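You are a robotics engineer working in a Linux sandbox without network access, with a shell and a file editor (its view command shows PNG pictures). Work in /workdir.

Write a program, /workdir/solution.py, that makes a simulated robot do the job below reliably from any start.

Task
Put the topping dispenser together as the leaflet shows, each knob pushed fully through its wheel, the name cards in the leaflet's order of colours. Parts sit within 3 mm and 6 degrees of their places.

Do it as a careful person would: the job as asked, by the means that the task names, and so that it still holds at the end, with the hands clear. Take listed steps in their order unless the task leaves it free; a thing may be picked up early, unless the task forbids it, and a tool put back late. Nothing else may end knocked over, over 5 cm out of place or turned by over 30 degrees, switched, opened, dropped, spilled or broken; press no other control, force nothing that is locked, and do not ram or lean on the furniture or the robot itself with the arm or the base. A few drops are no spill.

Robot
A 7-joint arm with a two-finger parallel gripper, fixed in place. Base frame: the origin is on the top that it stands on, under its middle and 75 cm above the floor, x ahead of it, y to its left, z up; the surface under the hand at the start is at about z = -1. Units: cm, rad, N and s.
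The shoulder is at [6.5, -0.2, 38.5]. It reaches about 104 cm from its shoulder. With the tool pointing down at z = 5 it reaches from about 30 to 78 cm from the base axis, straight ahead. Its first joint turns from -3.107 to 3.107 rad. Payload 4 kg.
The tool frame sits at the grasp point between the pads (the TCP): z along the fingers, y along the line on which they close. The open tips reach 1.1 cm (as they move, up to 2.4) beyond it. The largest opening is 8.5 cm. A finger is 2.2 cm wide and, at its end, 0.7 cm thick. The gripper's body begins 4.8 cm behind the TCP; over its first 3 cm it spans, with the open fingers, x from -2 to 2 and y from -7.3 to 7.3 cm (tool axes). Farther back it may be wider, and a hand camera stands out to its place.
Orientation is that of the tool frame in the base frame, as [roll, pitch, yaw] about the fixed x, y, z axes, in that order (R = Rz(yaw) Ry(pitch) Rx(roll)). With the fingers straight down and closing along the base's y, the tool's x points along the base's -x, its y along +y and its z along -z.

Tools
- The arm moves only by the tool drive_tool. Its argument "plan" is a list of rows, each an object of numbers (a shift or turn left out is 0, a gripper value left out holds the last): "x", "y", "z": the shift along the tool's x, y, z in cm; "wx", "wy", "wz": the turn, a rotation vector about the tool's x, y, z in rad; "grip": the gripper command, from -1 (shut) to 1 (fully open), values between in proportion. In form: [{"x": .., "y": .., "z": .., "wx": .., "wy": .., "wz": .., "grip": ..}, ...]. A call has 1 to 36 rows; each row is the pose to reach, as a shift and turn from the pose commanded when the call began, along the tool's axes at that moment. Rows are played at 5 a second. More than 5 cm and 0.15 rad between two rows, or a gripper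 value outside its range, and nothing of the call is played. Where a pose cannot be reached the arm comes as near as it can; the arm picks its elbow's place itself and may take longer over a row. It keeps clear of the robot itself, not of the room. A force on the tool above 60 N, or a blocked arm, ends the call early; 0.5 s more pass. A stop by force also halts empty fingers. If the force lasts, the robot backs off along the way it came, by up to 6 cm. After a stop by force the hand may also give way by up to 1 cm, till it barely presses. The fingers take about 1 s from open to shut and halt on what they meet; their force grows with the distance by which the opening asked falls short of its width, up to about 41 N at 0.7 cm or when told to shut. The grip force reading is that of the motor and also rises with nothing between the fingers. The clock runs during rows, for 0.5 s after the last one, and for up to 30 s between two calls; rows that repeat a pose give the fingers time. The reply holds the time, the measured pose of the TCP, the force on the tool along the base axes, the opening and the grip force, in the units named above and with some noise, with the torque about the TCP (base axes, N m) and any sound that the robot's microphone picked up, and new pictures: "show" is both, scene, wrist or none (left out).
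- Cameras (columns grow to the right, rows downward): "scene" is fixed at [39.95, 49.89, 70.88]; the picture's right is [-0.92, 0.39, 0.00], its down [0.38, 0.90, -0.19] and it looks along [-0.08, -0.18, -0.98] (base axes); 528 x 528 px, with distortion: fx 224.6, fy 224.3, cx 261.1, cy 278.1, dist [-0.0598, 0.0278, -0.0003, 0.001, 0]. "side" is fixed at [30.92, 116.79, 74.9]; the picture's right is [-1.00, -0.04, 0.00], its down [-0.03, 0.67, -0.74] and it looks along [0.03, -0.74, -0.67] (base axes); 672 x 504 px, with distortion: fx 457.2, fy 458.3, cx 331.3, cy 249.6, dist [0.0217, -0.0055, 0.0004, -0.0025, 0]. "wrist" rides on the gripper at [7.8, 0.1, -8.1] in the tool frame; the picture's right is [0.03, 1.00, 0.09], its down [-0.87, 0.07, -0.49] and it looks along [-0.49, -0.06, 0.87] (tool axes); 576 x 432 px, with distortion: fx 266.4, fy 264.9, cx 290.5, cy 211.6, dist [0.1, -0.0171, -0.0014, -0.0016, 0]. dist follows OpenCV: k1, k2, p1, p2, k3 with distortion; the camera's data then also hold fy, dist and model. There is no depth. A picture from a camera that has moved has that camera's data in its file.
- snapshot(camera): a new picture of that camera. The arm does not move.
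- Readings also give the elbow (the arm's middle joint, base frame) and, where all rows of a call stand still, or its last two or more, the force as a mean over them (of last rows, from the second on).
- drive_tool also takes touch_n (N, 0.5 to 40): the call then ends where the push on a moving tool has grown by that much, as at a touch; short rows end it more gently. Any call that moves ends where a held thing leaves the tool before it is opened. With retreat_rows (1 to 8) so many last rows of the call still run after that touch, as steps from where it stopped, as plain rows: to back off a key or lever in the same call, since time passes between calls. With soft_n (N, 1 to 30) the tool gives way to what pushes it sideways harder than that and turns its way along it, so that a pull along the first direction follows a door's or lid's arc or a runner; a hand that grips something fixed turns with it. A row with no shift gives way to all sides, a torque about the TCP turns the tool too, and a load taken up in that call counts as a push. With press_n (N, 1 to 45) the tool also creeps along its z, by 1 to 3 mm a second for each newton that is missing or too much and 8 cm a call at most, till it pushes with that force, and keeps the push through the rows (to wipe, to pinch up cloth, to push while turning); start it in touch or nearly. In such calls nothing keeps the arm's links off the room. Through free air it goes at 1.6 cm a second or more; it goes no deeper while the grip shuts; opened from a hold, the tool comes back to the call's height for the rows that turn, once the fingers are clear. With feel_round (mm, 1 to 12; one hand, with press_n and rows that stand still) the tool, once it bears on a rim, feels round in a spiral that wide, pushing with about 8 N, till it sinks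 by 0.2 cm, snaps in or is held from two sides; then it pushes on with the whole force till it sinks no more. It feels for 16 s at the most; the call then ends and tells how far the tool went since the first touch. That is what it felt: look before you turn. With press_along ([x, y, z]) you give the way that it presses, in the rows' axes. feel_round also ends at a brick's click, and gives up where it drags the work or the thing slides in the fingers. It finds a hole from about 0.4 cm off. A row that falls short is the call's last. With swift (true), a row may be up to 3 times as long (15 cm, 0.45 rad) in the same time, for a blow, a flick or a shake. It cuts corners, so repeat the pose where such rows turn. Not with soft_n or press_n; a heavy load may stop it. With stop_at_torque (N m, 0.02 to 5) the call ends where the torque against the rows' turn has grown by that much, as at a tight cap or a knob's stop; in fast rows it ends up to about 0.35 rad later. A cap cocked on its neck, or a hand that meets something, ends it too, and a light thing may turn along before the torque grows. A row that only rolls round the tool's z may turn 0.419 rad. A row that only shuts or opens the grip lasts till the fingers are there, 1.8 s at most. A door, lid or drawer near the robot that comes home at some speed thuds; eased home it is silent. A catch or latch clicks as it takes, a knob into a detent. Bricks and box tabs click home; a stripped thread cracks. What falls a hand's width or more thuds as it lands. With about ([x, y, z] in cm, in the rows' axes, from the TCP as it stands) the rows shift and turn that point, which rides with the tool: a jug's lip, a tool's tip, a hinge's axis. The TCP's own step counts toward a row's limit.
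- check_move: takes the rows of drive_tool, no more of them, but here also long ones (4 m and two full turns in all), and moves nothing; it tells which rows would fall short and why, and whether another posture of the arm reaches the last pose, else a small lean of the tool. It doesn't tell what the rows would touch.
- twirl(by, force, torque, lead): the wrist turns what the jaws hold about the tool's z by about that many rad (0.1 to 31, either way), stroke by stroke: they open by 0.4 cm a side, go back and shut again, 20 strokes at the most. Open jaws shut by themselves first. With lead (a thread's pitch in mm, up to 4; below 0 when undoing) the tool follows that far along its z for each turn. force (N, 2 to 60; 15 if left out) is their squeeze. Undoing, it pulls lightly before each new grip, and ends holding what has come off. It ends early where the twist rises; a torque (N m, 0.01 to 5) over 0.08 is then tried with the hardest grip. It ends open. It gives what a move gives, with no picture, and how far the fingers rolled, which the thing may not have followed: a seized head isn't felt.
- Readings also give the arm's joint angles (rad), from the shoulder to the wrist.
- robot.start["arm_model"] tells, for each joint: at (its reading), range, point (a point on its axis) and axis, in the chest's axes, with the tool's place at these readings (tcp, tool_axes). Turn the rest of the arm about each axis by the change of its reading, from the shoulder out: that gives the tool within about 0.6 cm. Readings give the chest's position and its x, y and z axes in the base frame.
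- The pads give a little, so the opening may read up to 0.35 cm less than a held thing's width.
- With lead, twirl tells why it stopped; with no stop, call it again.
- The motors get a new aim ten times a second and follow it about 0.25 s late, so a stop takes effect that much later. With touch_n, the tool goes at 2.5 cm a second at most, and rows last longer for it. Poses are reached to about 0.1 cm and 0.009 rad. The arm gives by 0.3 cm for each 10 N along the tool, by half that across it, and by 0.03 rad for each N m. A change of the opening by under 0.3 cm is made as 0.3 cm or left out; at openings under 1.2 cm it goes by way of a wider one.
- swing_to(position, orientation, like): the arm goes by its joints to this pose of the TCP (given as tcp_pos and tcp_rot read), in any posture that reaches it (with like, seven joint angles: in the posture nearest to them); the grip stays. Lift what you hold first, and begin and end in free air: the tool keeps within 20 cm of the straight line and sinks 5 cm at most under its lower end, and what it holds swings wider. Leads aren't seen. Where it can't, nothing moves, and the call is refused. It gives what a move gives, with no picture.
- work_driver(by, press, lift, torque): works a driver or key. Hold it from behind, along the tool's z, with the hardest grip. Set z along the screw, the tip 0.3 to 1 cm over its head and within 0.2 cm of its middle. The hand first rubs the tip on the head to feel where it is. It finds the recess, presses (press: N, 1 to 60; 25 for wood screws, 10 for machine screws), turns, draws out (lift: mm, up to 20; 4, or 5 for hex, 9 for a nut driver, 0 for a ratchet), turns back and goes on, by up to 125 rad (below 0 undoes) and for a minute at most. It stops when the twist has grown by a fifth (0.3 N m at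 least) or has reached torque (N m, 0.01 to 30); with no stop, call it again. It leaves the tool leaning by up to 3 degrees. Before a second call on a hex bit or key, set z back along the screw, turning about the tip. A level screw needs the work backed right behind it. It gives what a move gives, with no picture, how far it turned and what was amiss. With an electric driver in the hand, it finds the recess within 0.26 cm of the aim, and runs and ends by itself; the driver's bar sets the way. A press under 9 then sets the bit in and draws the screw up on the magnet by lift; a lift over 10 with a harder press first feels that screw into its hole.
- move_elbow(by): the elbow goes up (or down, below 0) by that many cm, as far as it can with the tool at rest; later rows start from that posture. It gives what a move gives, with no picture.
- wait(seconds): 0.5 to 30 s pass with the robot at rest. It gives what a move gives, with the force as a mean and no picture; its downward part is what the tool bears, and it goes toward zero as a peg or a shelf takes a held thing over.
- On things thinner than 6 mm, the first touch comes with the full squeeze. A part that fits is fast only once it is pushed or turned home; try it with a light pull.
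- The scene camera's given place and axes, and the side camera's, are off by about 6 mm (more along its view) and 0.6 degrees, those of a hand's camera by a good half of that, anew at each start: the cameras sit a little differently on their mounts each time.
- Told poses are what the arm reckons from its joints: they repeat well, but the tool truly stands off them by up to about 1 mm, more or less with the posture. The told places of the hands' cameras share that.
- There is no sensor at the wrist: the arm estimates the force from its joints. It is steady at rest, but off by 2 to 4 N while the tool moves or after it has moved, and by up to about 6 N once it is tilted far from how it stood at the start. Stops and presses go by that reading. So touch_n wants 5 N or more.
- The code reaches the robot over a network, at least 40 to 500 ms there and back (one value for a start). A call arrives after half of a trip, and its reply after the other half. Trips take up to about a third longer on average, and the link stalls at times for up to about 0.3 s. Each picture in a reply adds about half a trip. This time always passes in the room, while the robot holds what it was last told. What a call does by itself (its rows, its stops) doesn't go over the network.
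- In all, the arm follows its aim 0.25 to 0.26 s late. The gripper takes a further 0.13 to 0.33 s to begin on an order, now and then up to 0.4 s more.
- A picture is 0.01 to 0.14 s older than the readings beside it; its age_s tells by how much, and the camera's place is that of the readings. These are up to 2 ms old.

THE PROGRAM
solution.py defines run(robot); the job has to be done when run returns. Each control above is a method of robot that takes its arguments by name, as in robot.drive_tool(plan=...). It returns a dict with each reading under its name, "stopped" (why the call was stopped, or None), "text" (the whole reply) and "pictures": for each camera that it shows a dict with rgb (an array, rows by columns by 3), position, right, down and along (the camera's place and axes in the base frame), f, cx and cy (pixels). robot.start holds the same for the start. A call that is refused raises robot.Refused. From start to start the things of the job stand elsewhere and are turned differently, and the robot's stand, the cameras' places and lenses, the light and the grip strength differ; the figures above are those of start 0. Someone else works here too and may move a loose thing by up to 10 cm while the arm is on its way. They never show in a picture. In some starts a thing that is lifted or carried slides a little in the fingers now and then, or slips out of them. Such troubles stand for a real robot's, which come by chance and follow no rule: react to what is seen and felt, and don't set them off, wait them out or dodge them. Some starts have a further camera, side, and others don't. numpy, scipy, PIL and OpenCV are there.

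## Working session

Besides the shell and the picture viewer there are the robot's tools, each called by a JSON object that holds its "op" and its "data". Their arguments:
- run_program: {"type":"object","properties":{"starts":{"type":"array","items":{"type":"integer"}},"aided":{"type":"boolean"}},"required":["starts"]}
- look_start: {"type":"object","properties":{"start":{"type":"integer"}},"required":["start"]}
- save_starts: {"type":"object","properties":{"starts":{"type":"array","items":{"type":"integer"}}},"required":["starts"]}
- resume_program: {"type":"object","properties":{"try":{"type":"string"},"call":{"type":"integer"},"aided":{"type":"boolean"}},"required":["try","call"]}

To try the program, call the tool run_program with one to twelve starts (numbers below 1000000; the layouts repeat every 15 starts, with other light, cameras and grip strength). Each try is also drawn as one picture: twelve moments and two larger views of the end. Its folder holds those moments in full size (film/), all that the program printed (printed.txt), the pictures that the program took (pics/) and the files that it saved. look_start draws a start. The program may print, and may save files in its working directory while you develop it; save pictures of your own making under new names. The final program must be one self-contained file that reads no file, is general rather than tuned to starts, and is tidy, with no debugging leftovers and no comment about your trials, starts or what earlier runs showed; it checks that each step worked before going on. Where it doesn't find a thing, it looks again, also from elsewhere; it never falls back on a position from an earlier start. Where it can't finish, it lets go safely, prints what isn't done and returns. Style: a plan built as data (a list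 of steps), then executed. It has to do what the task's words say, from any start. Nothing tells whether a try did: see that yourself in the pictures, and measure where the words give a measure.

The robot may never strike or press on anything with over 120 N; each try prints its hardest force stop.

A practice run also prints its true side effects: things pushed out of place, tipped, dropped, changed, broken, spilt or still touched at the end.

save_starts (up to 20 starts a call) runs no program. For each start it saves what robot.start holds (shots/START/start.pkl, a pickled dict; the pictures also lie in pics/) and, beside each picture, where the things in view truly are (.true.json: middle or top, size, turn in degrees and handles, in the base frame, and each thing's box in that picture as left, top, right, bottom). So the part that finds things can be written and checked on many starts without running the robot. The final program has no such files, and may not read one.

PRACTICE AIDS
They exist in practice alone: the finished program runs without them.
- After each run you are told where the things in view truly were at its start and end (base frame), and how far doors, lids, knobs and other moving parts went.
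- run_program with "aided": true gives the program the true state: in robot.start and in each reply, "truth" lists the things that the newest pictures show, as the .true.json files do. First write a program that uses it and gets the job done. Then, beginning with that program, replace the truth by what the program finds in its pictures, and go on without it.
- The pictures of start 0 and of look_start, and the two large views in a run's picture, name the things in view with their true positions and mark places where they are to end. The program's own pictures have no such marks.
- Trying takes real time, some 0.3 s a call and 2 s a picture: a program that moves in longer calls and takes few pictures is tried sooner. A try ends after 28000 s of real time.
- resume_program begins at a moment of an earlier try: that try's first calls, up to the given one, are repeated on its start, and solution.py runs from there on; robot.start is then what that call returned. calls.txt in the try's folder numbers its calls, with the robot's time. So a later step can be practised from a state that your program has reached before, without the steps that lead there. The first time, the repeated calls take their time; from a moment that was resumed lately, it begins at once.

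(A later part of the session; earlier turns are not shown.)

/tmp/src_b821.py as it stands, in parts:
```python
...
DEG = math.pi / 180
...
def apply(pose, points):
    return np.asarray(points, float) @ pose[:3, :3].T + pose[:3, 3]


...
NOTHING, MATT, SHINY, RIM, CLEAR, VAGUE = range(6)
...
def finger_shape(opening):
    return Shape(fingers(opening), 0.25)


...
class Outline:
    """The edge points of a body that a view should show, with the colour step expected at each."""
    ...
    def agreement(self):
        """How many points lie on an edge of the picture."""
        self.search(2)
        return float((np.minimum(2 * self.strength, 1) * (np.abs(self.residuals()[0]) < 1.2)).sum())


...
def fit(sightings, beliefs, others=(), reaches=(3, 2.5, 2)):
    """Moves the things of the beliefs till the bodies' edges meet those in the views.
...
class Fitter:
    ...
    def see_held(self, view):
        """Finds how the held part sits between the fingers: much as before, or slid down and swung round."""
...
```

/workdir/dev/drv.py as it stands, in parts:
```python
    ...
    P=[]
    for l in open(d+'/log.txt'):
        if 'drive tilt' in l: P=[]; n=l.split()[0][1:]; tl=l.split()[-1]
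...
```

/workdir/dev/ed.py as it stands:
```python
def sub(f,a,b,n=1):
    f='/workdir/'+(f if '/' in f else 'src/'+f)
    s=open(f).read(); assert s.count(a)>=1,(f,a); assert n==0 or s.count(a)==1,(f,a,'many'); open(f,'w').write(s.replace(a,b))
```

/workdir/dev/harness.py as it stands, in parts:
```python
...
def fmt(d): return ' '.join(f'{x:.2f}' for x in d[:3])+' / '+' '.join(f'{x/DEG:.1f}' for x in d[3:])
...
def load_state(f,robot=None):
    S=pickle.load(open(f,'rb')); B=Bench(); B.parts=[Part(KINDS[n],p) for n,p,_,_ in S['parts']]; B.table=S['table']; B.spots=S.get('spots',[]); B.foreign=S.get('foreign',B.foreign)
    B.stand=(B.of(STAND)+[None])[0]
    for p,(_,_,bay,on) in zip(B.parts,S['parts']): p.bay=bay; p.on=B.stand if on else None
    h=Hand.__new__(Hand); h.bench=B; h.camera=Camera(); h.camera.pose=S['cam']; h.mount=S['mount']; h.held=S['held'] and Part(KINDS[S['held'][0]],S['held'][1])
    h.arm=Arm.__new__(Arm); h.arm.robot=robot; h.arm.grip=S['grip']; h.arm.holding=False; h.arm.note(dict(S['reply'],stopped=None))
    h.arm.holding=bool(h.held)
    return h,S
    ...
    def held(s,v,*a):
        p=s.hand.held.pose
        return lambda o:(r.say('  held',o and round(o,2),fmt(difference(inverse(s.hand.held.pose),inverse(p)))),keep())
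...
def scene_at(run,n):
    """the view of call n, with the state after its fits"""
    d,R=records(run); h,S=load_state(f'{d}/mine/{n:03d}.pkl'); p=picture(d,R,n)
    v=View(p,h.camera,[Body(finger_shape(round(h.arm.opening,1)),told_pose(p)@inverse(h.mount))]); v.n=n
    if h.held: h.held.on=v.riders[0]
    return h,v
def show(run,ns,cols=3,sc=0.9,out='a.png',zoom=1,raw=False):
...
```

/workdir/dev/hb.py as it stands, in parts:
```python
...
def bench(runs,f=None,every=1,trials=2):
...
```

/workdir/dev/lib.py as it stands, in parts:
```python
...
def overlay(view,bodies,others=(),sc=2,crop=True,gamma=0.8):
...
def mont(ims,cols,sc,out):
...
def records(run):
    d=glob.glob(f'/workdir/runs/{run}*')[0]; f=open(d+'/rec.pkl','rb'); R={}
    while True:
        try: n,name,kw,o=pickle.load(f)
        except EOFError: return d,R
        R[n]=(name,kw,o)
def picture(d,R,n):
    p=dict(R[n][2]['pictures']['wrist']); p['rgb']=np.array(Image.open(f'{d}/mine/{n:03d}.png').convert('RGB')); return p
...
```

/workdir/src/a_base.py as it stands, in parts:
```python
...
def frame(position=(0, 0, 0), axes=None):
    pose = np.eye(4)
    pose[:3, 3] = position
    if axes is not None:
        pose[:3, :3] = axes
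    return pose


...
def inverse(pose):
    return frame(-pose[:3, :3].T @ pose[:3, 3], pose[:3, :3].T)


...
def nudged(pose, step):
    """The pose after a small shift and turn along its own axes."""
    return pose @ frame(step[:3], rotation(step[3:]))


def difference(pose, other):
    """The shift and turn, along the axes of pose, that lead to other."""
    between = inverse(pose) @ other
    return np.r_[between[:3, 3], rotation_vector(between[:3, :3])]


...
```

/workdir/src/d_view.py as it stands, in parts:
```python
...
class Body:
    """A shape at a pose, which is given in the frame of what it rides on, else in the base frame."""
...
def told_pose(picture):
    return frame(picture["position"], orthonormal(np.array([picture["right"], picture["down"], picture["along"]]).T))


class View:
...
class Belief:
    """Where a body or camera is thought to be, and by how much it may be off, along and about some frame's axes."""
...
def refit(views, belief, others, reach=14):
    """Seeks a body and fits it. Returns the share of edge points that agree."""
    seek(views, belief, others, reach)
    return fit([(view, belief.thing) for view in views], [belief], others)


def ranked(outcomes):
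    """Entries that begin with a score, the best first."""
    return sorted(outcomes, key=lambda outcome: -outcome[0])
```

View /workdir/v/a.png

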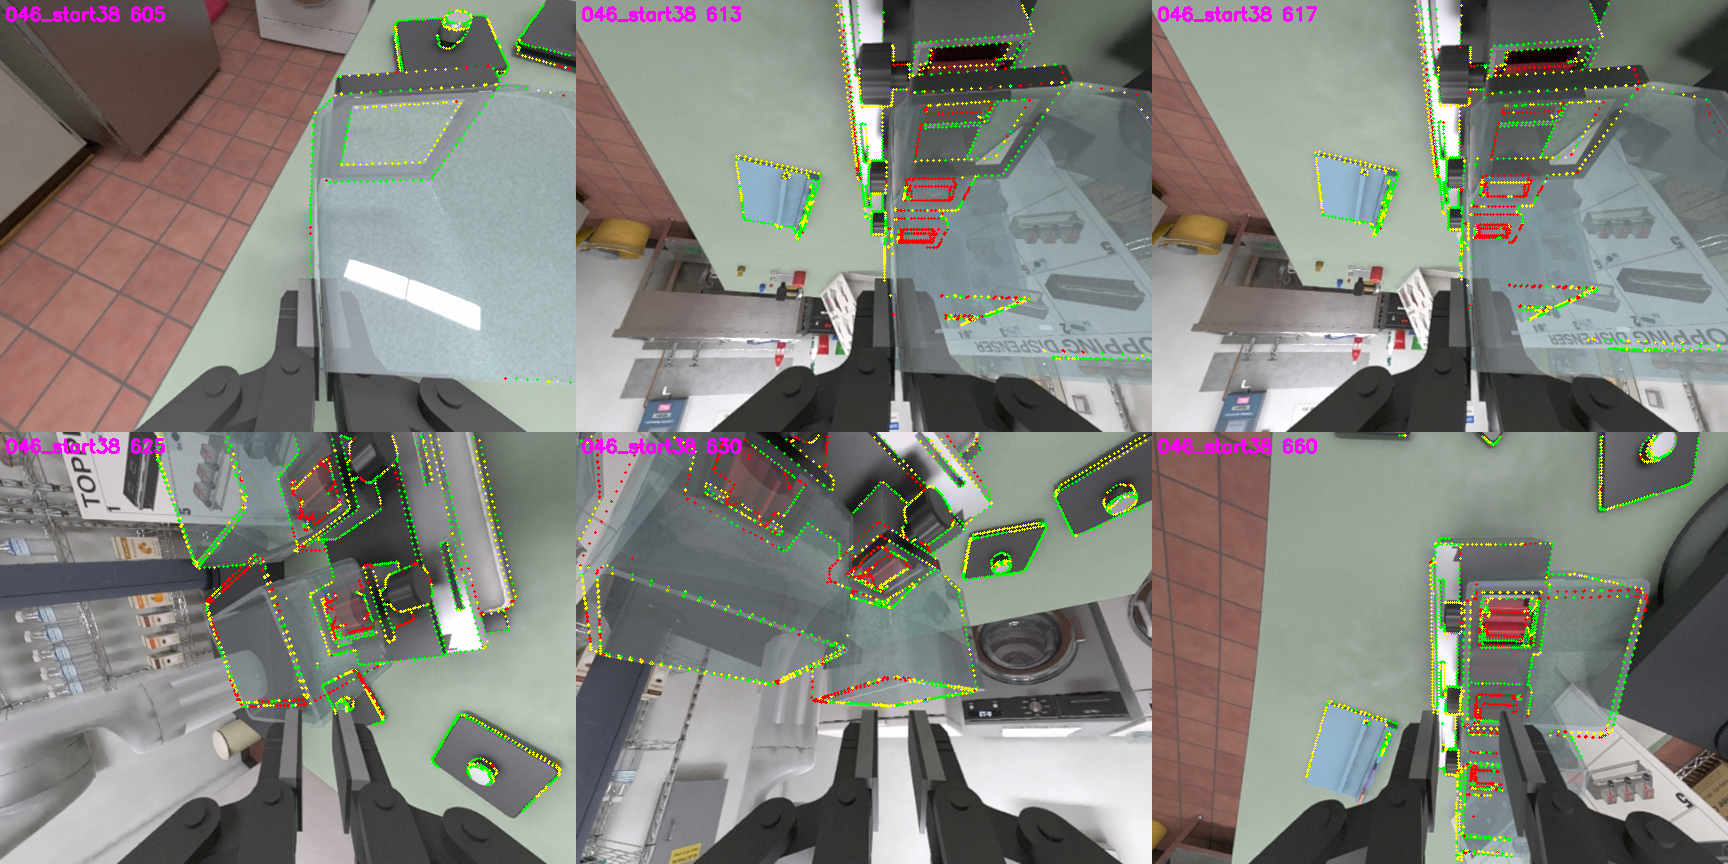

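```bash
cd /workdir/dev; sed -n '/^def refit/,$p' ../src/d_view.py; sed -n '/^def fit/,/^def refit/p' ../src/d_view.py; sed -n '/^class Belief/,/^def seek/p' ../src/d_view.py | head -30; sed -n '/^def hopper_shape/,/^def lid/p' ../src/c_parts.py; grep -n "def difference" -A5 ../src/a_base.py; python - <<'E'
from harness import *
h0,v0=scene_at('046_start38',601)
for n in (605,613,615,617):
    h,v=scene_at('046_start38',n); p=h.held; P0=p.pose
    if n==605: ref=P0
    out=[]
    rng=np.random.default_rng(0)
    for k in range(40):
        p.pose=frame(1.3*Z)@nudged(np.eye(4),rng.normal(size=6)*(0.3,0.03,0.5,0.005,0.06,0.005))@frame(-1.3*Z)@ref
        a=refit([v],Belief(p,(0.3,0.05,0.3),(1,5,1),frame(1.3*Z)),h.bench.parts,10)
        out.append((a,fmt(difference(inverse(ref),inverse(p.pose)))))
    print(n,'was',fmt(difference(inverse(ref),inverse(P0))), inverse(P0)[:3,3])
    for o in ranked(out)[:4]: print('   ',round(o[0],2),o[1])
E
```

```text
def refit(views, belief, others, reach=14):
    """Seeks a body and fits it. Returns the share of edge points that agree."""
    seek(views, belief, others, reach)
    return fit([(view, belief.thing) for view in views], [belief], others)


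def ranked(outcomes):
    """Entries that begin with a score, the best first."""
    return sorted(outcomes, key=lambda outcome: -outcome[0])
def fit(sightings, beliefs, others=(), reaches=(3, 2.5, 2)):
    """Moves the things of the beliefs till the bodies' edges meet those in the views.

    sightings: pairs of a view and a body. Returns the share of edge points that agree.
    """
    slots = {id(belief.thing): slice(6 * k, 6 * k + 6) for k, belief in enumerate(beliefs)}
    outlines = []
    for stage, reach in enumerate(reaches):
        if stage in (0, len(reaches) - 2):
            outlines = [Outline(view, body, others) for view, body in sightings]
            outlines = [outline for outline in outlines if len(outline.points)]
        for outline in outlines:
            outline.search(reach)
        for _ in range(2):
            normal, pull = np.zeros((6 * len(beliefs),) * 2), np.zeros(6 * len(beliefs))
            for belief in beliefs:
                slot, information = slots[id(belief.thing)], belief.root.T @ belief.root
                normal[slot, slot] += information
                pull[slot] += information @ difference(belief.thing.pose, belief.pose)
            for outline in outlines:
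                miss, by_body, by_camera = outline.residuals()
                jacobian = np.zeros((len(miss), len(pull)))
                by_carrier = by_body @ adjoint(inverse(outline.body.pose))
                for thing, part in ((outline.body, by_body), (outline.body.on, by_carrier),
                                    (outline.view.camera, by_camera)):
                    if id(thing) in slots:
                        jacobian[:, slots[id(thing)]] = part
                weight = 0.3 * outline.strength / (1 + (miss / (0.35 * reach)) ** 2)
                normal += jacobian.T @ (jacobian * weight[:, None])
                pull += jacobian.T @ (miss * weight)
            step = np.linalg.solve(normal, pull)
            for belief in beliefs:
                belief.thing.pose = nudged(belief.thing.pose, step[slots[id(belief.thing)]])
    return sum(outline.agreement() for outline in outlines) / (sum(len(outline.points) for outline in outlines) + 10)


def refit(views, belief, others, reach=14):
class Belief:
    """Where a body or camera is thought to be, and by how much it may be off, along and about some frame's axes."""

    def __init__(self, thing, cm, degrees, about=None):
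        self.thing, self.pose = thing, thing.pose
        spread = np.r_[np.broadcast_to(cm, 3), np.broadcast_to(degrees, 3) * DEG]
        self.root = (np.eye(6) if about is None else adjoint(inverse(about) @ thing.pose)) / spread[:, None]


DRAWS = np.vstack([np.zeros(6), np.random.default_rng(0).normal(size=(1500, 6))])


def seek(views, belief, others, reach=14):
def hopper_shape():
    funnel = [([(-3.23, 3.23), (3.23, 3.23), (2.5, 2.5), (-2.5, 2.5)], 1.15),
              ([(-4.3, 4.3), (4.3, 4.3), (4, 4), (-4, 4)], 3.5)]
    return Shape(turned([loft(2, funnel, finish=CLEAR), box(4.0, (4.0, 4.3), (3.5, HOPPER_TOP - 0.03), finish=CLEAR),
                         box(3.9, (4.0, 4.3), (HOPPER_TOP - 0.02, HOPPER_TOP), GLASS, RIM),
                         box(3.23, (2.9, 3.23), (0, COLLAR_DEPTH), BLACK),
                         box(3.23, (2.5, 3.23), (COLLAR_DEPTH, 1.14), BLACK)], Z, 4), 0.4)


def lid_shape():
60:def difference(pose, other):
61-    """The shift and turn, along the axes of pose, that lead to other."""
62-    between = inverse(pose) @ other
63-    return np.r_[between[:3, 3], rotation_vector(between[:3, :3])]
64-
65-
605 was 0.00 0.00 0.00 / 0.0 0.0 0.0 [-4.152  0.752 10.797]
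    0.72 0.02 0.03 -0.07 / 0.3 -0.2 -0.0
    0.71 0.02 0.01 -0.04 / 0.2 -0.1 0.0
    0.71 0.01 0.01 -0.04 / 0.1 -0.1 -0.0
    0.71 0.02 0.01 -0.04 / 0.1 -0.1 0.0
613 was -0.04 -0.02 -0.59 / -0.4 -0.5 0.3 [-4.172  1.101 11.272]
    0.6 0.06 0.04 -0.79 / 0.1 -0.9 -0.2
    0.6 0.04 0.03 -1.12 / 2.2 -1.0 -0.7
    0.58 -0.12 0.02 -1.01 / 2.1 -0.6 -0.8
    0.52 -0.40 -0.01 0.29 / -0.3 2.8 -0.2
615 was 0.04 -0.05 -1.05 / -0.3 -0.9 -0.4 [-4.201  1.466 11.571]
    0.6 0.07 -0.00 -1.13 / 0.2 -1.2 -0.4
    0.54 -0.18 0.02 -0.95 / 0.4 0.1 -0.2
    0.52 -0.23 0.04 -0.98 / 0.6 0.3 -0.5
    0.51 -0.12 -0.04 -0.87 / -0.1 -0.2 -0.2
617 was 0.09 -0.08 -1.10 / -0.5 -1.5 -0.3 [-4.233  1.534 11.571]
    0.57 -0.12 -0.04 0.12 / -0.2 0.5 0.2
    0.55 -0.06 -0.02 0.25 / -0.3 0.0 0.2
    0.54 -0.16 -0.04 -0.74 / -0.1 0.3 0.1
    0.54 -0.40 0.00 0.27 / -0.1 2.9 -0.1
```

```bash
cd /workdir/dev; sed -n '/^class View/,/^def matches/p' ../src/d_view.py | sed -n '1,200p'; grep -n "VAGUE\|CLEAR\|RIM" ../src/b_shape.py ../src/c_parts.py
```

```text
class View:
    def __init__(self, picture, camera, riders=()):
        self.told, self.camera, self.riders = told_pose(picture), camera, list(riders)
        self.focal = np.array([picture["f"], picture.get("fy", picture["f"])])
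        self.centre = np.array([picture["cx"], picture["cy"]])
        self.dist = np.array(picture.get("dist", np.zeros(5)), float)
        self.rgb = np.ascontiguousarray(picture["rgb"], np.uint8)
        self.size = np.array(self.rgb.shape[1::-1])

    @property
    def pose(self):
        return self.told @ self.camera.pose

    def levelled(self):
        """The picture, scaled so that the commonest bright greenish colour becomes the table's."""
        colours = cv2.blur(self.rgb, (5, 5))[::6, ::6].reshape(-1, 3) + 1.0
        logs = np.log(colours)
        features = np.c_[logs[:, 1] / 0.2, (logs[:, 1] - logs[:, 0]) / 0.03, (logs[:, 1] - logs[:, 2]) / 0.03]
        greenness = logs @ (-1, 2, -1)
        weights = (np.clip(greenness - np.percentile(greenness, 90) + 0.2, 0.01, 0.2) * colours[:, 1]) ** 2
        nearness = np.exp(-0.5 * cdist(features[::13], features, "sqeuclidean")) * weights
        likeliest = nearness[nearness.sum(1).argmax()]
        return cv2.GaussianBlur(self.rgb * np.float32(TABLE * likeliest.sum() / (likeliest @ colours)), (0, 0), 0.8)

    @property
    def table_mask(self):
        """Where the picture is even and has the table's tint."""
        colours, window = cv2.blur(self.levelled, (3, 3)), np.ones((7, 7), np.uint8)
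        spread = cv2.morphologyEx(np.log(colours[..., 1] + 0.05), cv2.MORPH_GRADIENT, window)
        return np.uint8((np.linalg.norm(tint(colours) - tint(TABLE), axis=2) < 0.06) & (spread < 0.12)
                        & (colours[..., 1] > 0.35))

    def glare(self):
        """Where the picture is nothing but white all round."""
        return cv2.erode(np.uint8(cv2.blur(self.rgb, (3, 3)).min(2) > 247), np.ones((11, 11), np.uint8))

    def pixels(self, local):
        """Where points given in the camera's frame show; far outside if they don't."""
        depth = np.maximum(local[..., 2], 1e-3)
        x, y = local[..., 0] / depth, local[..., 1] / depth
        r2 = x * x + y * y
        k1, k2, p1, p2, k3 = self.dist
        gain = 1 + r2 * (k1 + r2 * (k2 + r2 * k3))
        bent = np.stack([x * gain + 2 * p1 * x * y + p2 * (r2 + 2 * x * x),
                         y * gain + p1 * (r2 + 2 * y * y) + 2 * p2 * x * y], -1)
        return np.where((r2 < 2.6)[..., None], bent * self.focal + self.centre, -1000.0)

    def project(self, points):
        return self.pixels(apply(inverse(self.pose), points))

    def shows(self, pixels, margin=3):
        return ((pixels >= margin) & (pixels < self.size - 1 - margin)).all(-1)

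    def trace(self, rays, bodies):
        """The range, expected colour and finish of what lies along rays (base frame)."""
        eye = self.pose[:3, 3]
        ranges, veils, colours = np.full(len(rays), 1e3), np.full(len(rays), 1e3), np.tile(TABLE, (len(rays), 1))
        finishes = np.full(len(rays), NOTHING)
        for body in bodies:
            pose, shape = body.place, body.shape
            towards = apply(pose, shape.middle) - eye
            near = np.flatnonzero(towards @ towards - np.maximum(rays @ towards, 0) ** 2 < shape.radius ** 2)
            if len(near):
                reach, piece, plane, veil = shape.cast(apply(inverse(pose), eye), rays[near] @ pose[:3, :3],
                                                       upright=pose[2, 2] > 0.5)
                first = reach < ranges[near]
                light = 0.55 + 0.45 * np.clip(plane[first, :3] @ pose[2, :3], 0, 1)
                light[plane[first] @ (*shape.middle, 1) > 1] *= shape.gloom
                hit, piece = near[first], piece[first]
                ranges[hit], finishes[hit] = reach[first], shape.finishes[piece]
                colours[hit] = shape.colours[piece] * light[:, None]
                veils[near] = np.minimum(veils[near], veil)
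        tinted = veils < ranges
        colours[tinted] = 0.4 * colours[tinted] + 0.6 * TINT
        return ranges, colours, np.where(tinted & (finishes == NOTHING), CLEAR, finishes)

    def astride(self, local, offsets, bodies):
        """Traces rays that pass either side of points in the camera's frame, by some offsets in pixels."""
        across = np.c_[offsets, np.zeros(len(local))] * local[:, 2:] / self.focal[0]
        rays = unit(np.vstack([local + across, local - across])) @ self.pose[:3, :3].T
        return [np.stack(np.split(part, 2)) for part in self.trace(rays, bodies)]

    def share_seen(self, points, bodies=()):
        """The share of some points that are in the picture and not hidden."""
        sight = points - self.pose[:3, 3]
        ranges = self.trace(unit(sight), [*bodies, *self.riders])[0]
        return np.mean(self.shows(self.project(points)) & (ranges > np.linalg.norm(sight, axis=1) - 1))

    def expect(self, points, bodies):
        """The colour and finish that should show in line with a grid of points."""
        _, colours, finishes = self.trace(unit(points.reshape(-1, 3) - self.pose[:3, 3]), bodies)
        return colours.reshape(points.shape).astype(np.float32), finishes.reshape(points.shape[:-1])


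def sample(image, pixels):
    pixels = pixels.astype(np.float32)
    return cv2.remap(image, pixels[..., 0], pixels[..., 1], cv2.INTER_LINEAR, borderMode=cv2.BORDER_REPLICATE)


def hue(colours):
    return colours - colours.mean(-1, keepdims=True)


def tint(colours):
    """The part of a colour that shade doesn't change."""
    return hue(np.log(colours + 0.05))


def vivid(colours):
    """Colours with their hue stressed, since shade changes it less than brightness."""
    return colours + 1.5 * hue(colours)


def matches(view, body, yaws, slide, others, ground):
../src/b_shape.py:6:NOTHING, MATT, SHINY, RIM, CLEAR, VAGUE = range(6)
../src/b_shape.py:80:        for a, b in (edge for piece in pieces if piece.finish != VAGUE for edge in piece.edges()):
../src/b_shape.py:118:        clear = (self.finishes == CLEAR) | (self.finishes == RIM) & (not upright)
../src/c_parts.py:32:                 + [box(15.1, (-4.4, 3.1), (4.4, 4.5), (0.12, 0.12, 0.12), VAGUE)], 0.5)
../src/c_parts.py:66:    return Shape(turned([loft(2, funnel, finish=CLEAR), box(4.0, (4.0, 4.3), (3.5, HOPPER_TOP - 0.03), finish=CLEAR),
../src/c_parts.py:67:                         box(3.9, (4.0, 4.3), (HOPPER_TOP - 0.02, HOPPER_TOP), GLASS, RIM),
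../src/c_parts.py:107:    return mirrored([prism(pad, 1, (half, half + 0.65), (0.2, 0.2, 0.2)), prism(back, 0, 1.1, finish=VAGUE),
../src/c_parts.py:108:                     prism(link, 0, 2, finish=VAGUE)], Y) + [box(2, 4, (-11, -4.8), finish=VAGUE)]
```

```bash
cd /workdir/dev; sed -n '/^class Outline/,/^class Belief/p' ../src/d_view.py; sed -n '70,122p' ../src/b_shape.py; python - <<'E'
from harness import *
show('046_start38',[605,617],cols=2,sc=1.5,raw=True)
E
```

```text
class Outline:
    """The edge points of a body that a view should show, with the colour step expected at each."""

    def __init__(self, view, body, others, most=400):
        self.view, self.body = view, body
        self.points, self.tangents = body.shape.points, body.shape.tangents
        local, pixels, normals = self.locate()
        inside = np.flatnonzero(view.shows(pixels))
        if body not in view.riders:
            inside = inside[(view.astride(local[inside], 6 * normals[inside], view.riders)[2] == NOTHING).all(0)]
        local, scene = local[inside], [body] + [other for other in [*others, *view.riders] if other is not body]
        ranges, colours, finishes = view.astride(local, 0.6 * normals[inside], scene)
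        step = colours[0] - colours[1]
        size, shiny = np.linalg.norm(vivid(step), axis=1), (finishes == SHINY).any(0)
        behind, vague = ranges - 0.988 * np.linalg.norm(local, axis=1), finishes == VAGUE
        faint = (size > 0.1) & (size < 0.3) & (finishes == NOTHING).any(0) & ~shiny  # counts along broad faces only
        beside = view.astride(local[faint], 0.6 * view.focal[0] * normals[inside][faint] / local[faint, 2:], scene)[1]
        faint[faint] = (beside == colours[:, faint]).all((0, 2))
        shiny |= faint
        if body.shape.colours.min() > 0.85:  # a white thing shows no edge in glare
            size[view.glare[tuple(pixels[inside, ::-1].astype(int).T)] > 0] = 0
        keep = np.flatnonzero((behind > np.where(vague, 3, -0.05)).all(0) & (size > np.where(shiny, 0.1, 0.2)))
        if len(keep) > most:
            keep = keep[np.linspace(0, len(keep) - 1, most).astype(int)]
        self.points, self.tangents, self.found = (rows[inside[keep]] for rows in (self.points, self.tangents, pixels))
        # Either side of an edge may be the brighter one on metal, on glass and between strong colours.
        self.step, self.tint_step = unit(step)[keep], (tint(colours[0]) - tint(colours[1]))[keep]
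        self.coloured = np.linalg.norm(self.tint_step, axis=1) > 0.28
        glassy = (finishes.min(0, initial=VAGUE) == NOTHING) & (finishes.max(0, initial=NOTHING) == CLEAR)
        self.either_way = (shiny & (size < 0.7) | glassy | vague.any(0))[keep] | self.coloured

    def locate(self):
        to_camera = inverse(self.view.pose) @ self.body.place
        local = apply(to_camera, self.points)
        pixels = self.view.pixels(local)
        along = unit(self.view.pixels(local + 0.01 * self.tangents @ to_camera[:3, :3].T) - pixels)
        return local, pixels, along[:, ::-1] * (1, -1)

    def profiles(self, reach):
        """The colours across each point, every half pixel, and how well they step as expected."""
        _, pixels, normals = self.locate()
        spots = pixels[:, None] + np.arange(-reach - 3, reach + 3.01, 0.5)[:, None] * normals[:, None]
        colours = sum(sample(self.view.rgb, spots + slide * normals[:, None, ::-1] * (1, -1)).astype(np.float32)
                      for slide in (-1, 0, 1)) / 3
        slope, tinting = (cv2.filter2D(values, -1, np.array([[-1, -3, -3, 0, 3, 3, 1]]) / 12.0)[:, 5:-5]
                          for values in (colours, tint(colours / 255)))
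        slope = np.where(self.either_way[:, None], np.linalg.norm(slope, axis=2) - 1.5,
                         np.einsum("nkc,nc->nk", slope, self.step))
        share = np.einsum("nkc,nc->nk", tinting, self.tint_step) / ((self.tint_step ** 2).sum(1, keepdims=True) + 1e-9)
        slope[self.coloured] *= np.clip(share[self.coloured] / 0.1, 0, 1)
        before, here, after = slope[:, :-2], slope[:, 1:-1], slope[:, 2:]
        return colours, np.where((here > before) & (here >= after) & (here > 3), here, 0)

    def search(self, reach):
        """Finds for each point the likeliest step within reach (pixels); sets found and strength."""
        _, pixels, normals = self.locate()
        colours, steps = self.profiles(reach)
        rows, offsets = np.arange(len(pixels)), np.arange(-reach, reach + 0.01, 0.5)
        best = (np.sqrt(steps) * np.exp(-0.5 * (offsets / (0.7 * reach)) ** 2)).argmax(1)
        self.strength = np.minimum(steps[rows, best] / 12, 1)
        # A lens blurs light itself, so the middle of a step is taken from the squares of the values.
        rises = np.diff(colours[rows[:, None], best[:, None] + np.arange(13)] ** 2, axis=1)
        rises = np.maximum(np.einsum("nkc,nc->nk", rises, unit(rises[:, 3:-3].sum(1))), 1e-6)
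        ticks, middle = np.arange(-2.75, 3, 0.5), np.zeros(len(rows))
        for _ in range(4):
            weights = rises * np.exp(-0.5 * ((ticks - middle[:, None]) / 1.2) ** 2)
            middle = weights @ ticks / weights.sum(1)
        self.found = pixels + np.where(self.strength > 0, offsets[best] + middle, 0)[:, None] * normals

    def residuals(self):
        """Misses in pixels, and their derivatives by the body's pose and by the camera's."""
        local, pixels, normals = self.locate()
        flat = local[:, :2] / local[:, 2:]
        gain = self.view.focal[0] / local[:, 2:] * (1 + 2 * self.view.dist[0] * (flat ** 2).sum(1, keepdims=True))
        by_local = gain * np.c_[normals, -(normals * flat).sum(1)]
        by_point = by_local @ (inverse(self.view.pose) @ self.body.place)[:3, :3]
        return (((self.found - pixels) * normals).sum(1), np.c_[by_point, np.cross(self.points, by_point)],
                -np.c_[by_local, np.cross(local, by_local)])

    def agreement(self):
        """How many points lie on an edge of the picture."""
        self.search(2)
        return float((np.minimum(2 * self.strength, 1) * (np.abs(self.residuals()[0]) < 1.2)).sum())


class Belief:
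    def __init__(self, pieces, spacing=1.0, gloom=1.0):
        self.pieces, self.gloom = pieces, gloom
        self.corners = np.vstack([piece.corners for piece in pieces])
        self.low, self.high = self.corners.min(0), self.corners.max(0)
        self.middle, self.radius = (self.low + self.high) / 2, np.linalg.norm(self.high - self.low) / 2
        self.planes = np.vstack([piece.planes for piece in pieces]).astype(np.float32)
        self.first = np.cumsum([0] + [len(piece.planes) for piece in pieces[:-1]])
        self.colours = np.array([piece.colour for piece in pieces])
        self.finishes = np.array([piece.finish for piece in pieces])
        points, tangents = [np.zeros((0, 3))], [np.zeros((0, 3))]
        for a, b in (edge for piece in pieces if piece.finish != VAGUE for edge in piece.edges()):
            count = int(np.linalg.norm(b - a) / spacing + 0.75)
            points.append(a + np.outer((np.arange(count) + 0.5) / max(count, 1), b - a))
            tangents.append(np.tile(unit(b - a), (count, 1)))
        points = np.vstack(points)
        keep = self.distance(points) > -0.02
        self.points, self.tangents = points[keep], np.vstack(tangents)[keep]
        self.skin = np.vstack([self.points, self.corners])

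    def distance(self, points):
        """A lower bound of each point's distance from the shape, below 0 inside it."""
        heights = self.planes[:, :3] @ points.astype(np.float32).T + self.planes[:, 3:]
        return np.maximum.reduceat(heights, self.first).min(0)

    def surface(self, count):
        """Points strewn evenly over the shape, with their normals and colours."""
        points = np.random.default_rng(0).uniform(self.low - 0.1, self.high + 0.1, (100 * count, 3))
        points = points[np.abs(self.distance(points) - 0.05) < 0.05][:count]
        heights = self.planes[:, :3] @ points.T + self.planes[:, 3:]
        distances = np.maximum.reduceat(heights, self.first)
        normals = self.planes[(heights == distances.min(0)).argmax(0), :3]
        return points - 0.05 * normals, normals, self.colours[distances.argmin(0)]

    def gap(self, other, pose, most):
        """The room between this shape and another at a pose in its frame, up to most."""
        for shape, points in ((self, apply(pose, other.skin)), (other, apply(inverse(pose), self.skin))):
            near = ((points > shape.low - most) & (points < shape.high + most)).all(1)
            most = shape.distance(points[near]).min(initial=most)
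        return most

    def cast(self, origin, rays, upright):
        """For each ray the range of its first solid hit, the piece and plane there, and that of a clear hit."""
        rate = self.planes[:, :3] @ rays.astype(np.float32).T + np.float32(1e-9)
        reach = -(self.planes[:, :3] @ origin + self.planes[:, 3]).astype(np.float32)[:, None] / rate
        entries = np.where(rate < 0, reach, -np.inf)
        enter = np.maximum.reduceat(entries, self.first)
        leave = np.minimum.reduceat(np.where(rate > 0, reach, np.inf), self.first)
        ranges = np.where((enter < leave) & (enter > 0), enter, np.inf)
        clear = (self.finishes == CLEAR) | (self.finishes == RIM) & (not upright)
        veil = ranges[clear].min(0, initial=np.inf)
        ranges[clear] = np.inf
        nearest = ranges.min(0)
        return nearest, ranges.argmin(0), self.planes[(entries == nearest).argmax(0)], veil
```

View /workdir/v/a.png

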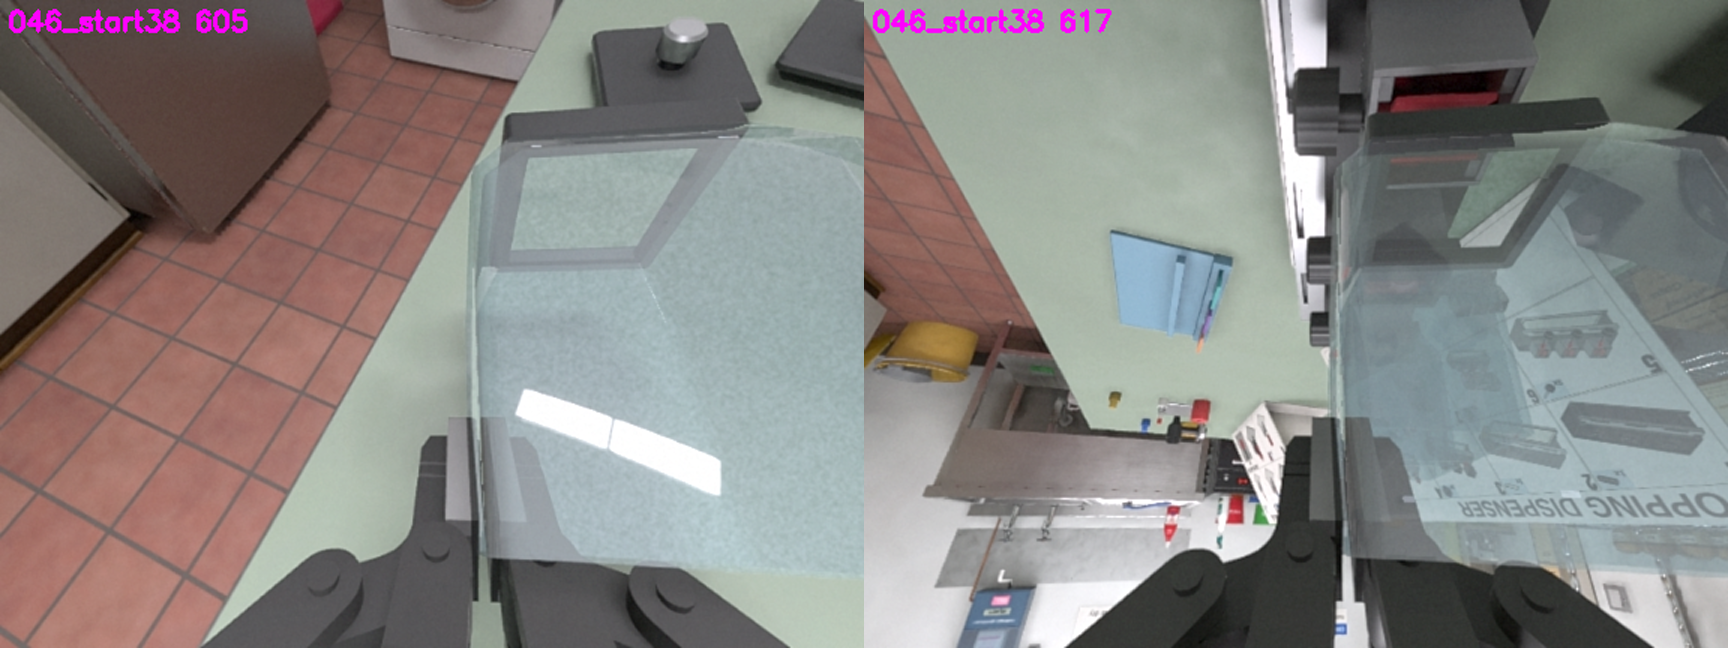

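```bash
cd /workdir/dev; cat > hh.py <<'E'
"""replay of see_held for held hoppers"""
from harness import *
import re
kind=sys.argv[1]
for d in sorted(sum((glob.glob(f'/workdir/runs/{p}*') for p in sys.argv[2:]),[])):
    run=d.split('/')[-1]; D,R=records(run); pose=None; line=[]; cur=None
    for L in open(d+'/log.txt'):
        m=re.match(r'\[(\d+) \d+s\] +(take (\S+)|held (\S+) (.*)|measure (\S+) \S+ (.*))',L)
        if not m: continue
        n=int(m[1])
        if m[3]:
            if line: print(run,*line); line=[]
            cur=m[3]; pose=None
        elif m[4] and cur==kind and os.path.exists(f'{d}/mine/{n:03d}.pkl'):
            h,S=load_state(f'{d}/mine/{n:03d}.pkl'); p=picture(D,R,n)
            if not h.held: continue
            v=View(p,h.camera,[Body(finger_shape(round(h.arm.opening,1)),told_pose(p)@inverse(h.mount))]); h.held.on=v.riders[0]; v.riders.append(h.held)
            old=h.held.pose
            if pose is None:
                x=np.array([float(t) for t in m[5].replace('/','').split()]); x[3:]*=DEG; pose=inverse(nudged(inverse(old),x)); first=pose
            h.held.pose=pose
            try: a=Fitter(h).see_held(v)
            except Trouble: a=0
            pose=h.held.pose
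            c=lambda P:apply(inverse(first)@P,(0,0,0))
            line.append(f'| {n} {float(m[4]):.2f}>{a:.2f} z{c(old)[2]:.2f}>{c(pose)[2]:.2f} d{np.linalg.norm(c(old)-c(pose)):.2f}'.replace('0.','.'))
    if line: print(run,*line)
E
python - <<'E'
from ed import sub
sub('d_view.py','''        keep = np.flatnonzero((behind > np.where(vague, 3, -0.05)).all(0) & (size > np.where(shiny, 0.1, 0.2)))
''','''        telling = (local[:, 2] < 9.5) & (body in view.riders and RIM in body.shape.finishes)  # held glass, near by
        keep = (behind > np.where(vague, 3 - 2.5 * telling, -0.05)).all(0) & (size > np.where(shiny, 0.1, 0.2))
        keep = np.repeat(np.arange(len(keep)), keep * (1 + telling * (1 + 2 * vague.any(0))))
''')
E
(python hh.py hopper 046_start3 046_start4 046_start57 046_start58 046_start59 046_start6 > /tmp/h1 &  python hh.py hopper 044 > /tmp/h2; wait); cat /tmp/h1 /tmp/h2
```

```text
046_start38 | 514 .79>.79 z-.02>-.02 d.00 | 521 .73>.74 z-.03>-.03 d.00
046_start38 | 538 .84>.82 z-.02>-.02 d.00
046_start38 | 565 .68>.68 z-.02>-.02 d.01 | 572 .73>.77 z-.01>-.02 d.01
046_start38 | 587 .73>.81 z-.01>-.02 d.00 | 592 .77>.82 z-.01>-.01 d.01
046_start38 | 605 .65>.63 z-.14>-.14 d.00 | 613 .56>.56 z-.66>-.67 d.06 | 615 .53>.53 z-.94>-.97 d.05 | 617 .58>.61 z-.97>-.99 d.04
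046_start45 | 550 .69>.68 z.02>.02 d.02 | 557 .72>.73 z.03>.03 d.02
046_start45 | 572 .64>.66 z.03>.05 d.04 | 579 .73>.71 z.05>.06 d.02 | 581 .74>.71 z.06>.06 d.02
046_start45 | 595 .66>.66 z.03>.04 d.03 | 602 .58>.57 z.05>.05 d.00
046_start57 | 565 .69>.64 z-.03>-.03 d.00 | 572 .75>.75 z-.04>-.04 d.01
046_start57 | 587 .78>.73 z.00>.00 d.00 | 594 .74>.74 z.00>.00 d.00
046_start57 | 611 .74>.73 z.01>.01 d.01 | 618 .71>.72 z.02>.02 d.01 | 620 .70>.71 z.03>.02 d.01
046_start58 | 513 .77>.73 z-.00>-.01 d.01 | 521 .84>.83 z.00>-.00 d.01
046_start58 | 536 .74>.73 z-.03>-.03 d.01 | 543 .72>.70 z-.03>-.03 d.00 | 547 .70>.69 z-.03>-.03 d.00 | 551 .70>.72 z-.03>-.03 d.00 | 555 .70>.69 z-.03>-.03 d.00
046_start58 | 570 .77>.73 z-.01>-.01 d.01 | 577 .71>.71 z-.02>-.02 d.01
046_start59 | 547 .71>.68 z.01>.01 d.00 | 554 .72>.72 z.02>.02 d.01
046_start59 | 569 .72>.71 z.01>.01 d.00 | 576 .77>.80 z.02>.01 d.01
046_start59 | 591 .70>.71 z.00>.01 d.01 | 598 .70>.79 z.03>.03 d.03 | 600 .78>.81 z.03>.04 d.04
046_start60 | 527 .77>.77 z.02>.02 d.00 | 534 .70>.70 z-.49>-.49 d.00 | 536 .78>.77 z-.50>-.49 d.01
046_start60 | 551 .74>.72 z-.00>-.01 d.01 | 558 .69>.71 z-.35>-.35 d.00 | 560 .75>.76 z-.35>-.35 d.00
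046_start60 | 574 .78>.78 z.03>.03 d.01 | 581 .63>.62 z.04>.03 d.01
044_start38 | 864 .80>.77 z-.02>-.02 d.00 | 871 .77>.77 z-.03>-.03 d.00
044_start38 | 1473 .58>.59 z-.11>-.02 d.09 | 1481 .53>.54 z-.66>-.05 d.73 | 1483 .56>.51 z-.84>-.05 d.96 | 1485 .58>.46 z-.87>-.05 d.99
044_start45 | 876 .68>.68 z.02>.03 d.03 | 883 .64>.68 z.04>.04 d.02 | 887 .65>.70 z.05>.04 d.02 | 891 .69>.69 z.05>.05 d.03 | 895 .69>.71 z.06>.05 d.04 | 899 .68>.71 z.07>.05 d.04 | 903 .70>.73 z.07>.06 d.04 | 907 .71>.75 z.08>.06 d.04 | 911 .70>.74 z.08>.07 d.04 | 915 .71>.77 z.09>.07 d.04 | 919 .70>.77 z.09>.08 d.04 | 923 .70>.76 z.09>.08 d.04 | 929 .70>.66 z.09>.08 d.02
044_start45 | 1340 .73>.72 z-.01>-.01 d.00 | 1347 .76>.79 z-.00>-.00 d.00 | 1349 .76>.78 z.00>-.00 d.01 | 1353 .77>.79 z.01>.00 d.01 | 1357 .77>.80 z.01>.01 d.01 | 1361 .76>.79 z.01>.01 d.01 | 1365 .77>.79 z.01>.01 d.01 | 1369 .79>.82 z.02>.01 d.01 | 1373 .76>.77 z.02>.01 d.01 | 1377 .77>.80 z.02>.01 d.01 | 1381 .77>.80 z.02>.01 d.02 | 1385 .70>.67 z-.64>-.64 d.01 | 1389 .76>.80 z-.64>-.64 d.01 | 1395 .71>.68 z-.64>-.64 d.01
044_start45 | 1417 .74>.72 z-.01>-.01 d.00 | 1424 .83>.82 z-.01>-.01 d.00
044_start46 | 543 .76>.73 z.02>.02 d.00 | 550 .75>.77 z.02>.02 d.02
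044_start46 | 564 .69>.70 z.01>.01 d.01 | 571 .77>.78 z.02>.01 d.01
044_start52 | 499 .73>.69 z-.00>.00 d.01 | 506 .68>.61 z.02>.02 d.01
044_start52 | 523 .78>.74 z-.00>-.00 d.01 | 530 .72>.71 z-.00>-.00 d.01
044_start52 | 545 .78>.80 z-.03>-.03 d.02 | 552 .65>.70 z-.66>-.66 d.03 | 554 .74>.80 z-.66>-.66 d.03 | 558 .71>.75 z-1.01>-1.02 d.03
044_start53 | 523 .68>.64 z-.47>-.48 d.01 | 530 .80>.81 z-.48>-.48 d.01
044_start53 | 546 .67>.65 z-.01>-.00 d.00 | 553 .75>.75 z-.24>-.25 d.02 | 555 .78>.79 z-.24>-.25 d.02
044_start53 | 572 .69>.68 z.03>.03 d.01 | 579 .73>.75 z.06>.05 d.02
044_start54 | 885 .78>.76 z-.00>-.01 d.00 | 892 .79>.79 z-.00>-.00 d.01
044_start54 | 906 .75>.74 z.00>.00 d.00 | 913 .73>.76 z.01>.01 d.01
044_start54 | 928 .68>.68 z.01>.01 d.00 | 935 .77>.80 z.01>.02 d.01
044_start55 | 543 .82>.83 z-.01>-.01 d.00 | 550 .80>.78 z-.01>-.01 d.01
044_start55 | 565 .84>.83 z.01>.01 d.01 | 572 .69>.71 z-.00>-.01 d.00
044_start55 | 589 .75>.72 z-.31>-.31 d.01 | 596 .75>.75 z-.31>-.31 d.02 | 598 .69>.73 z-.31>-.31 d.01
```

```bash
cd /workdir/dev; python - <<'E'
from harness import *
h,v=scene_at('046_start38',605); ref=h.held.pose; P=h.bench.parts
print(fit([(v,h.held)],[Belief(h.held,0.1,1)],P),fmt(difference(inverse(ref),inverse(h.held.pose))))
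a=overlay(v,[h.held],P,sc=2,crop=False)
ref=h.held.pose
h,v=scene_at('046_start38',613); h.held.pose=ref
b=overlay(v,[h.held],h.bench.parts,sc=2,crop=False)
o=Outline(v,h.held,h.bench.parts); print(o.agreement()/(len(o.points)+10),len(o.points))
mont([a[80:820,500:],b[80:820,500:]],2,1.3,'a.png')
E
```

```text
0.7001507634380628 0.02 0.03 -0.08 / 0.3 -0.2 -0.1
0.44952291186271615 286
```

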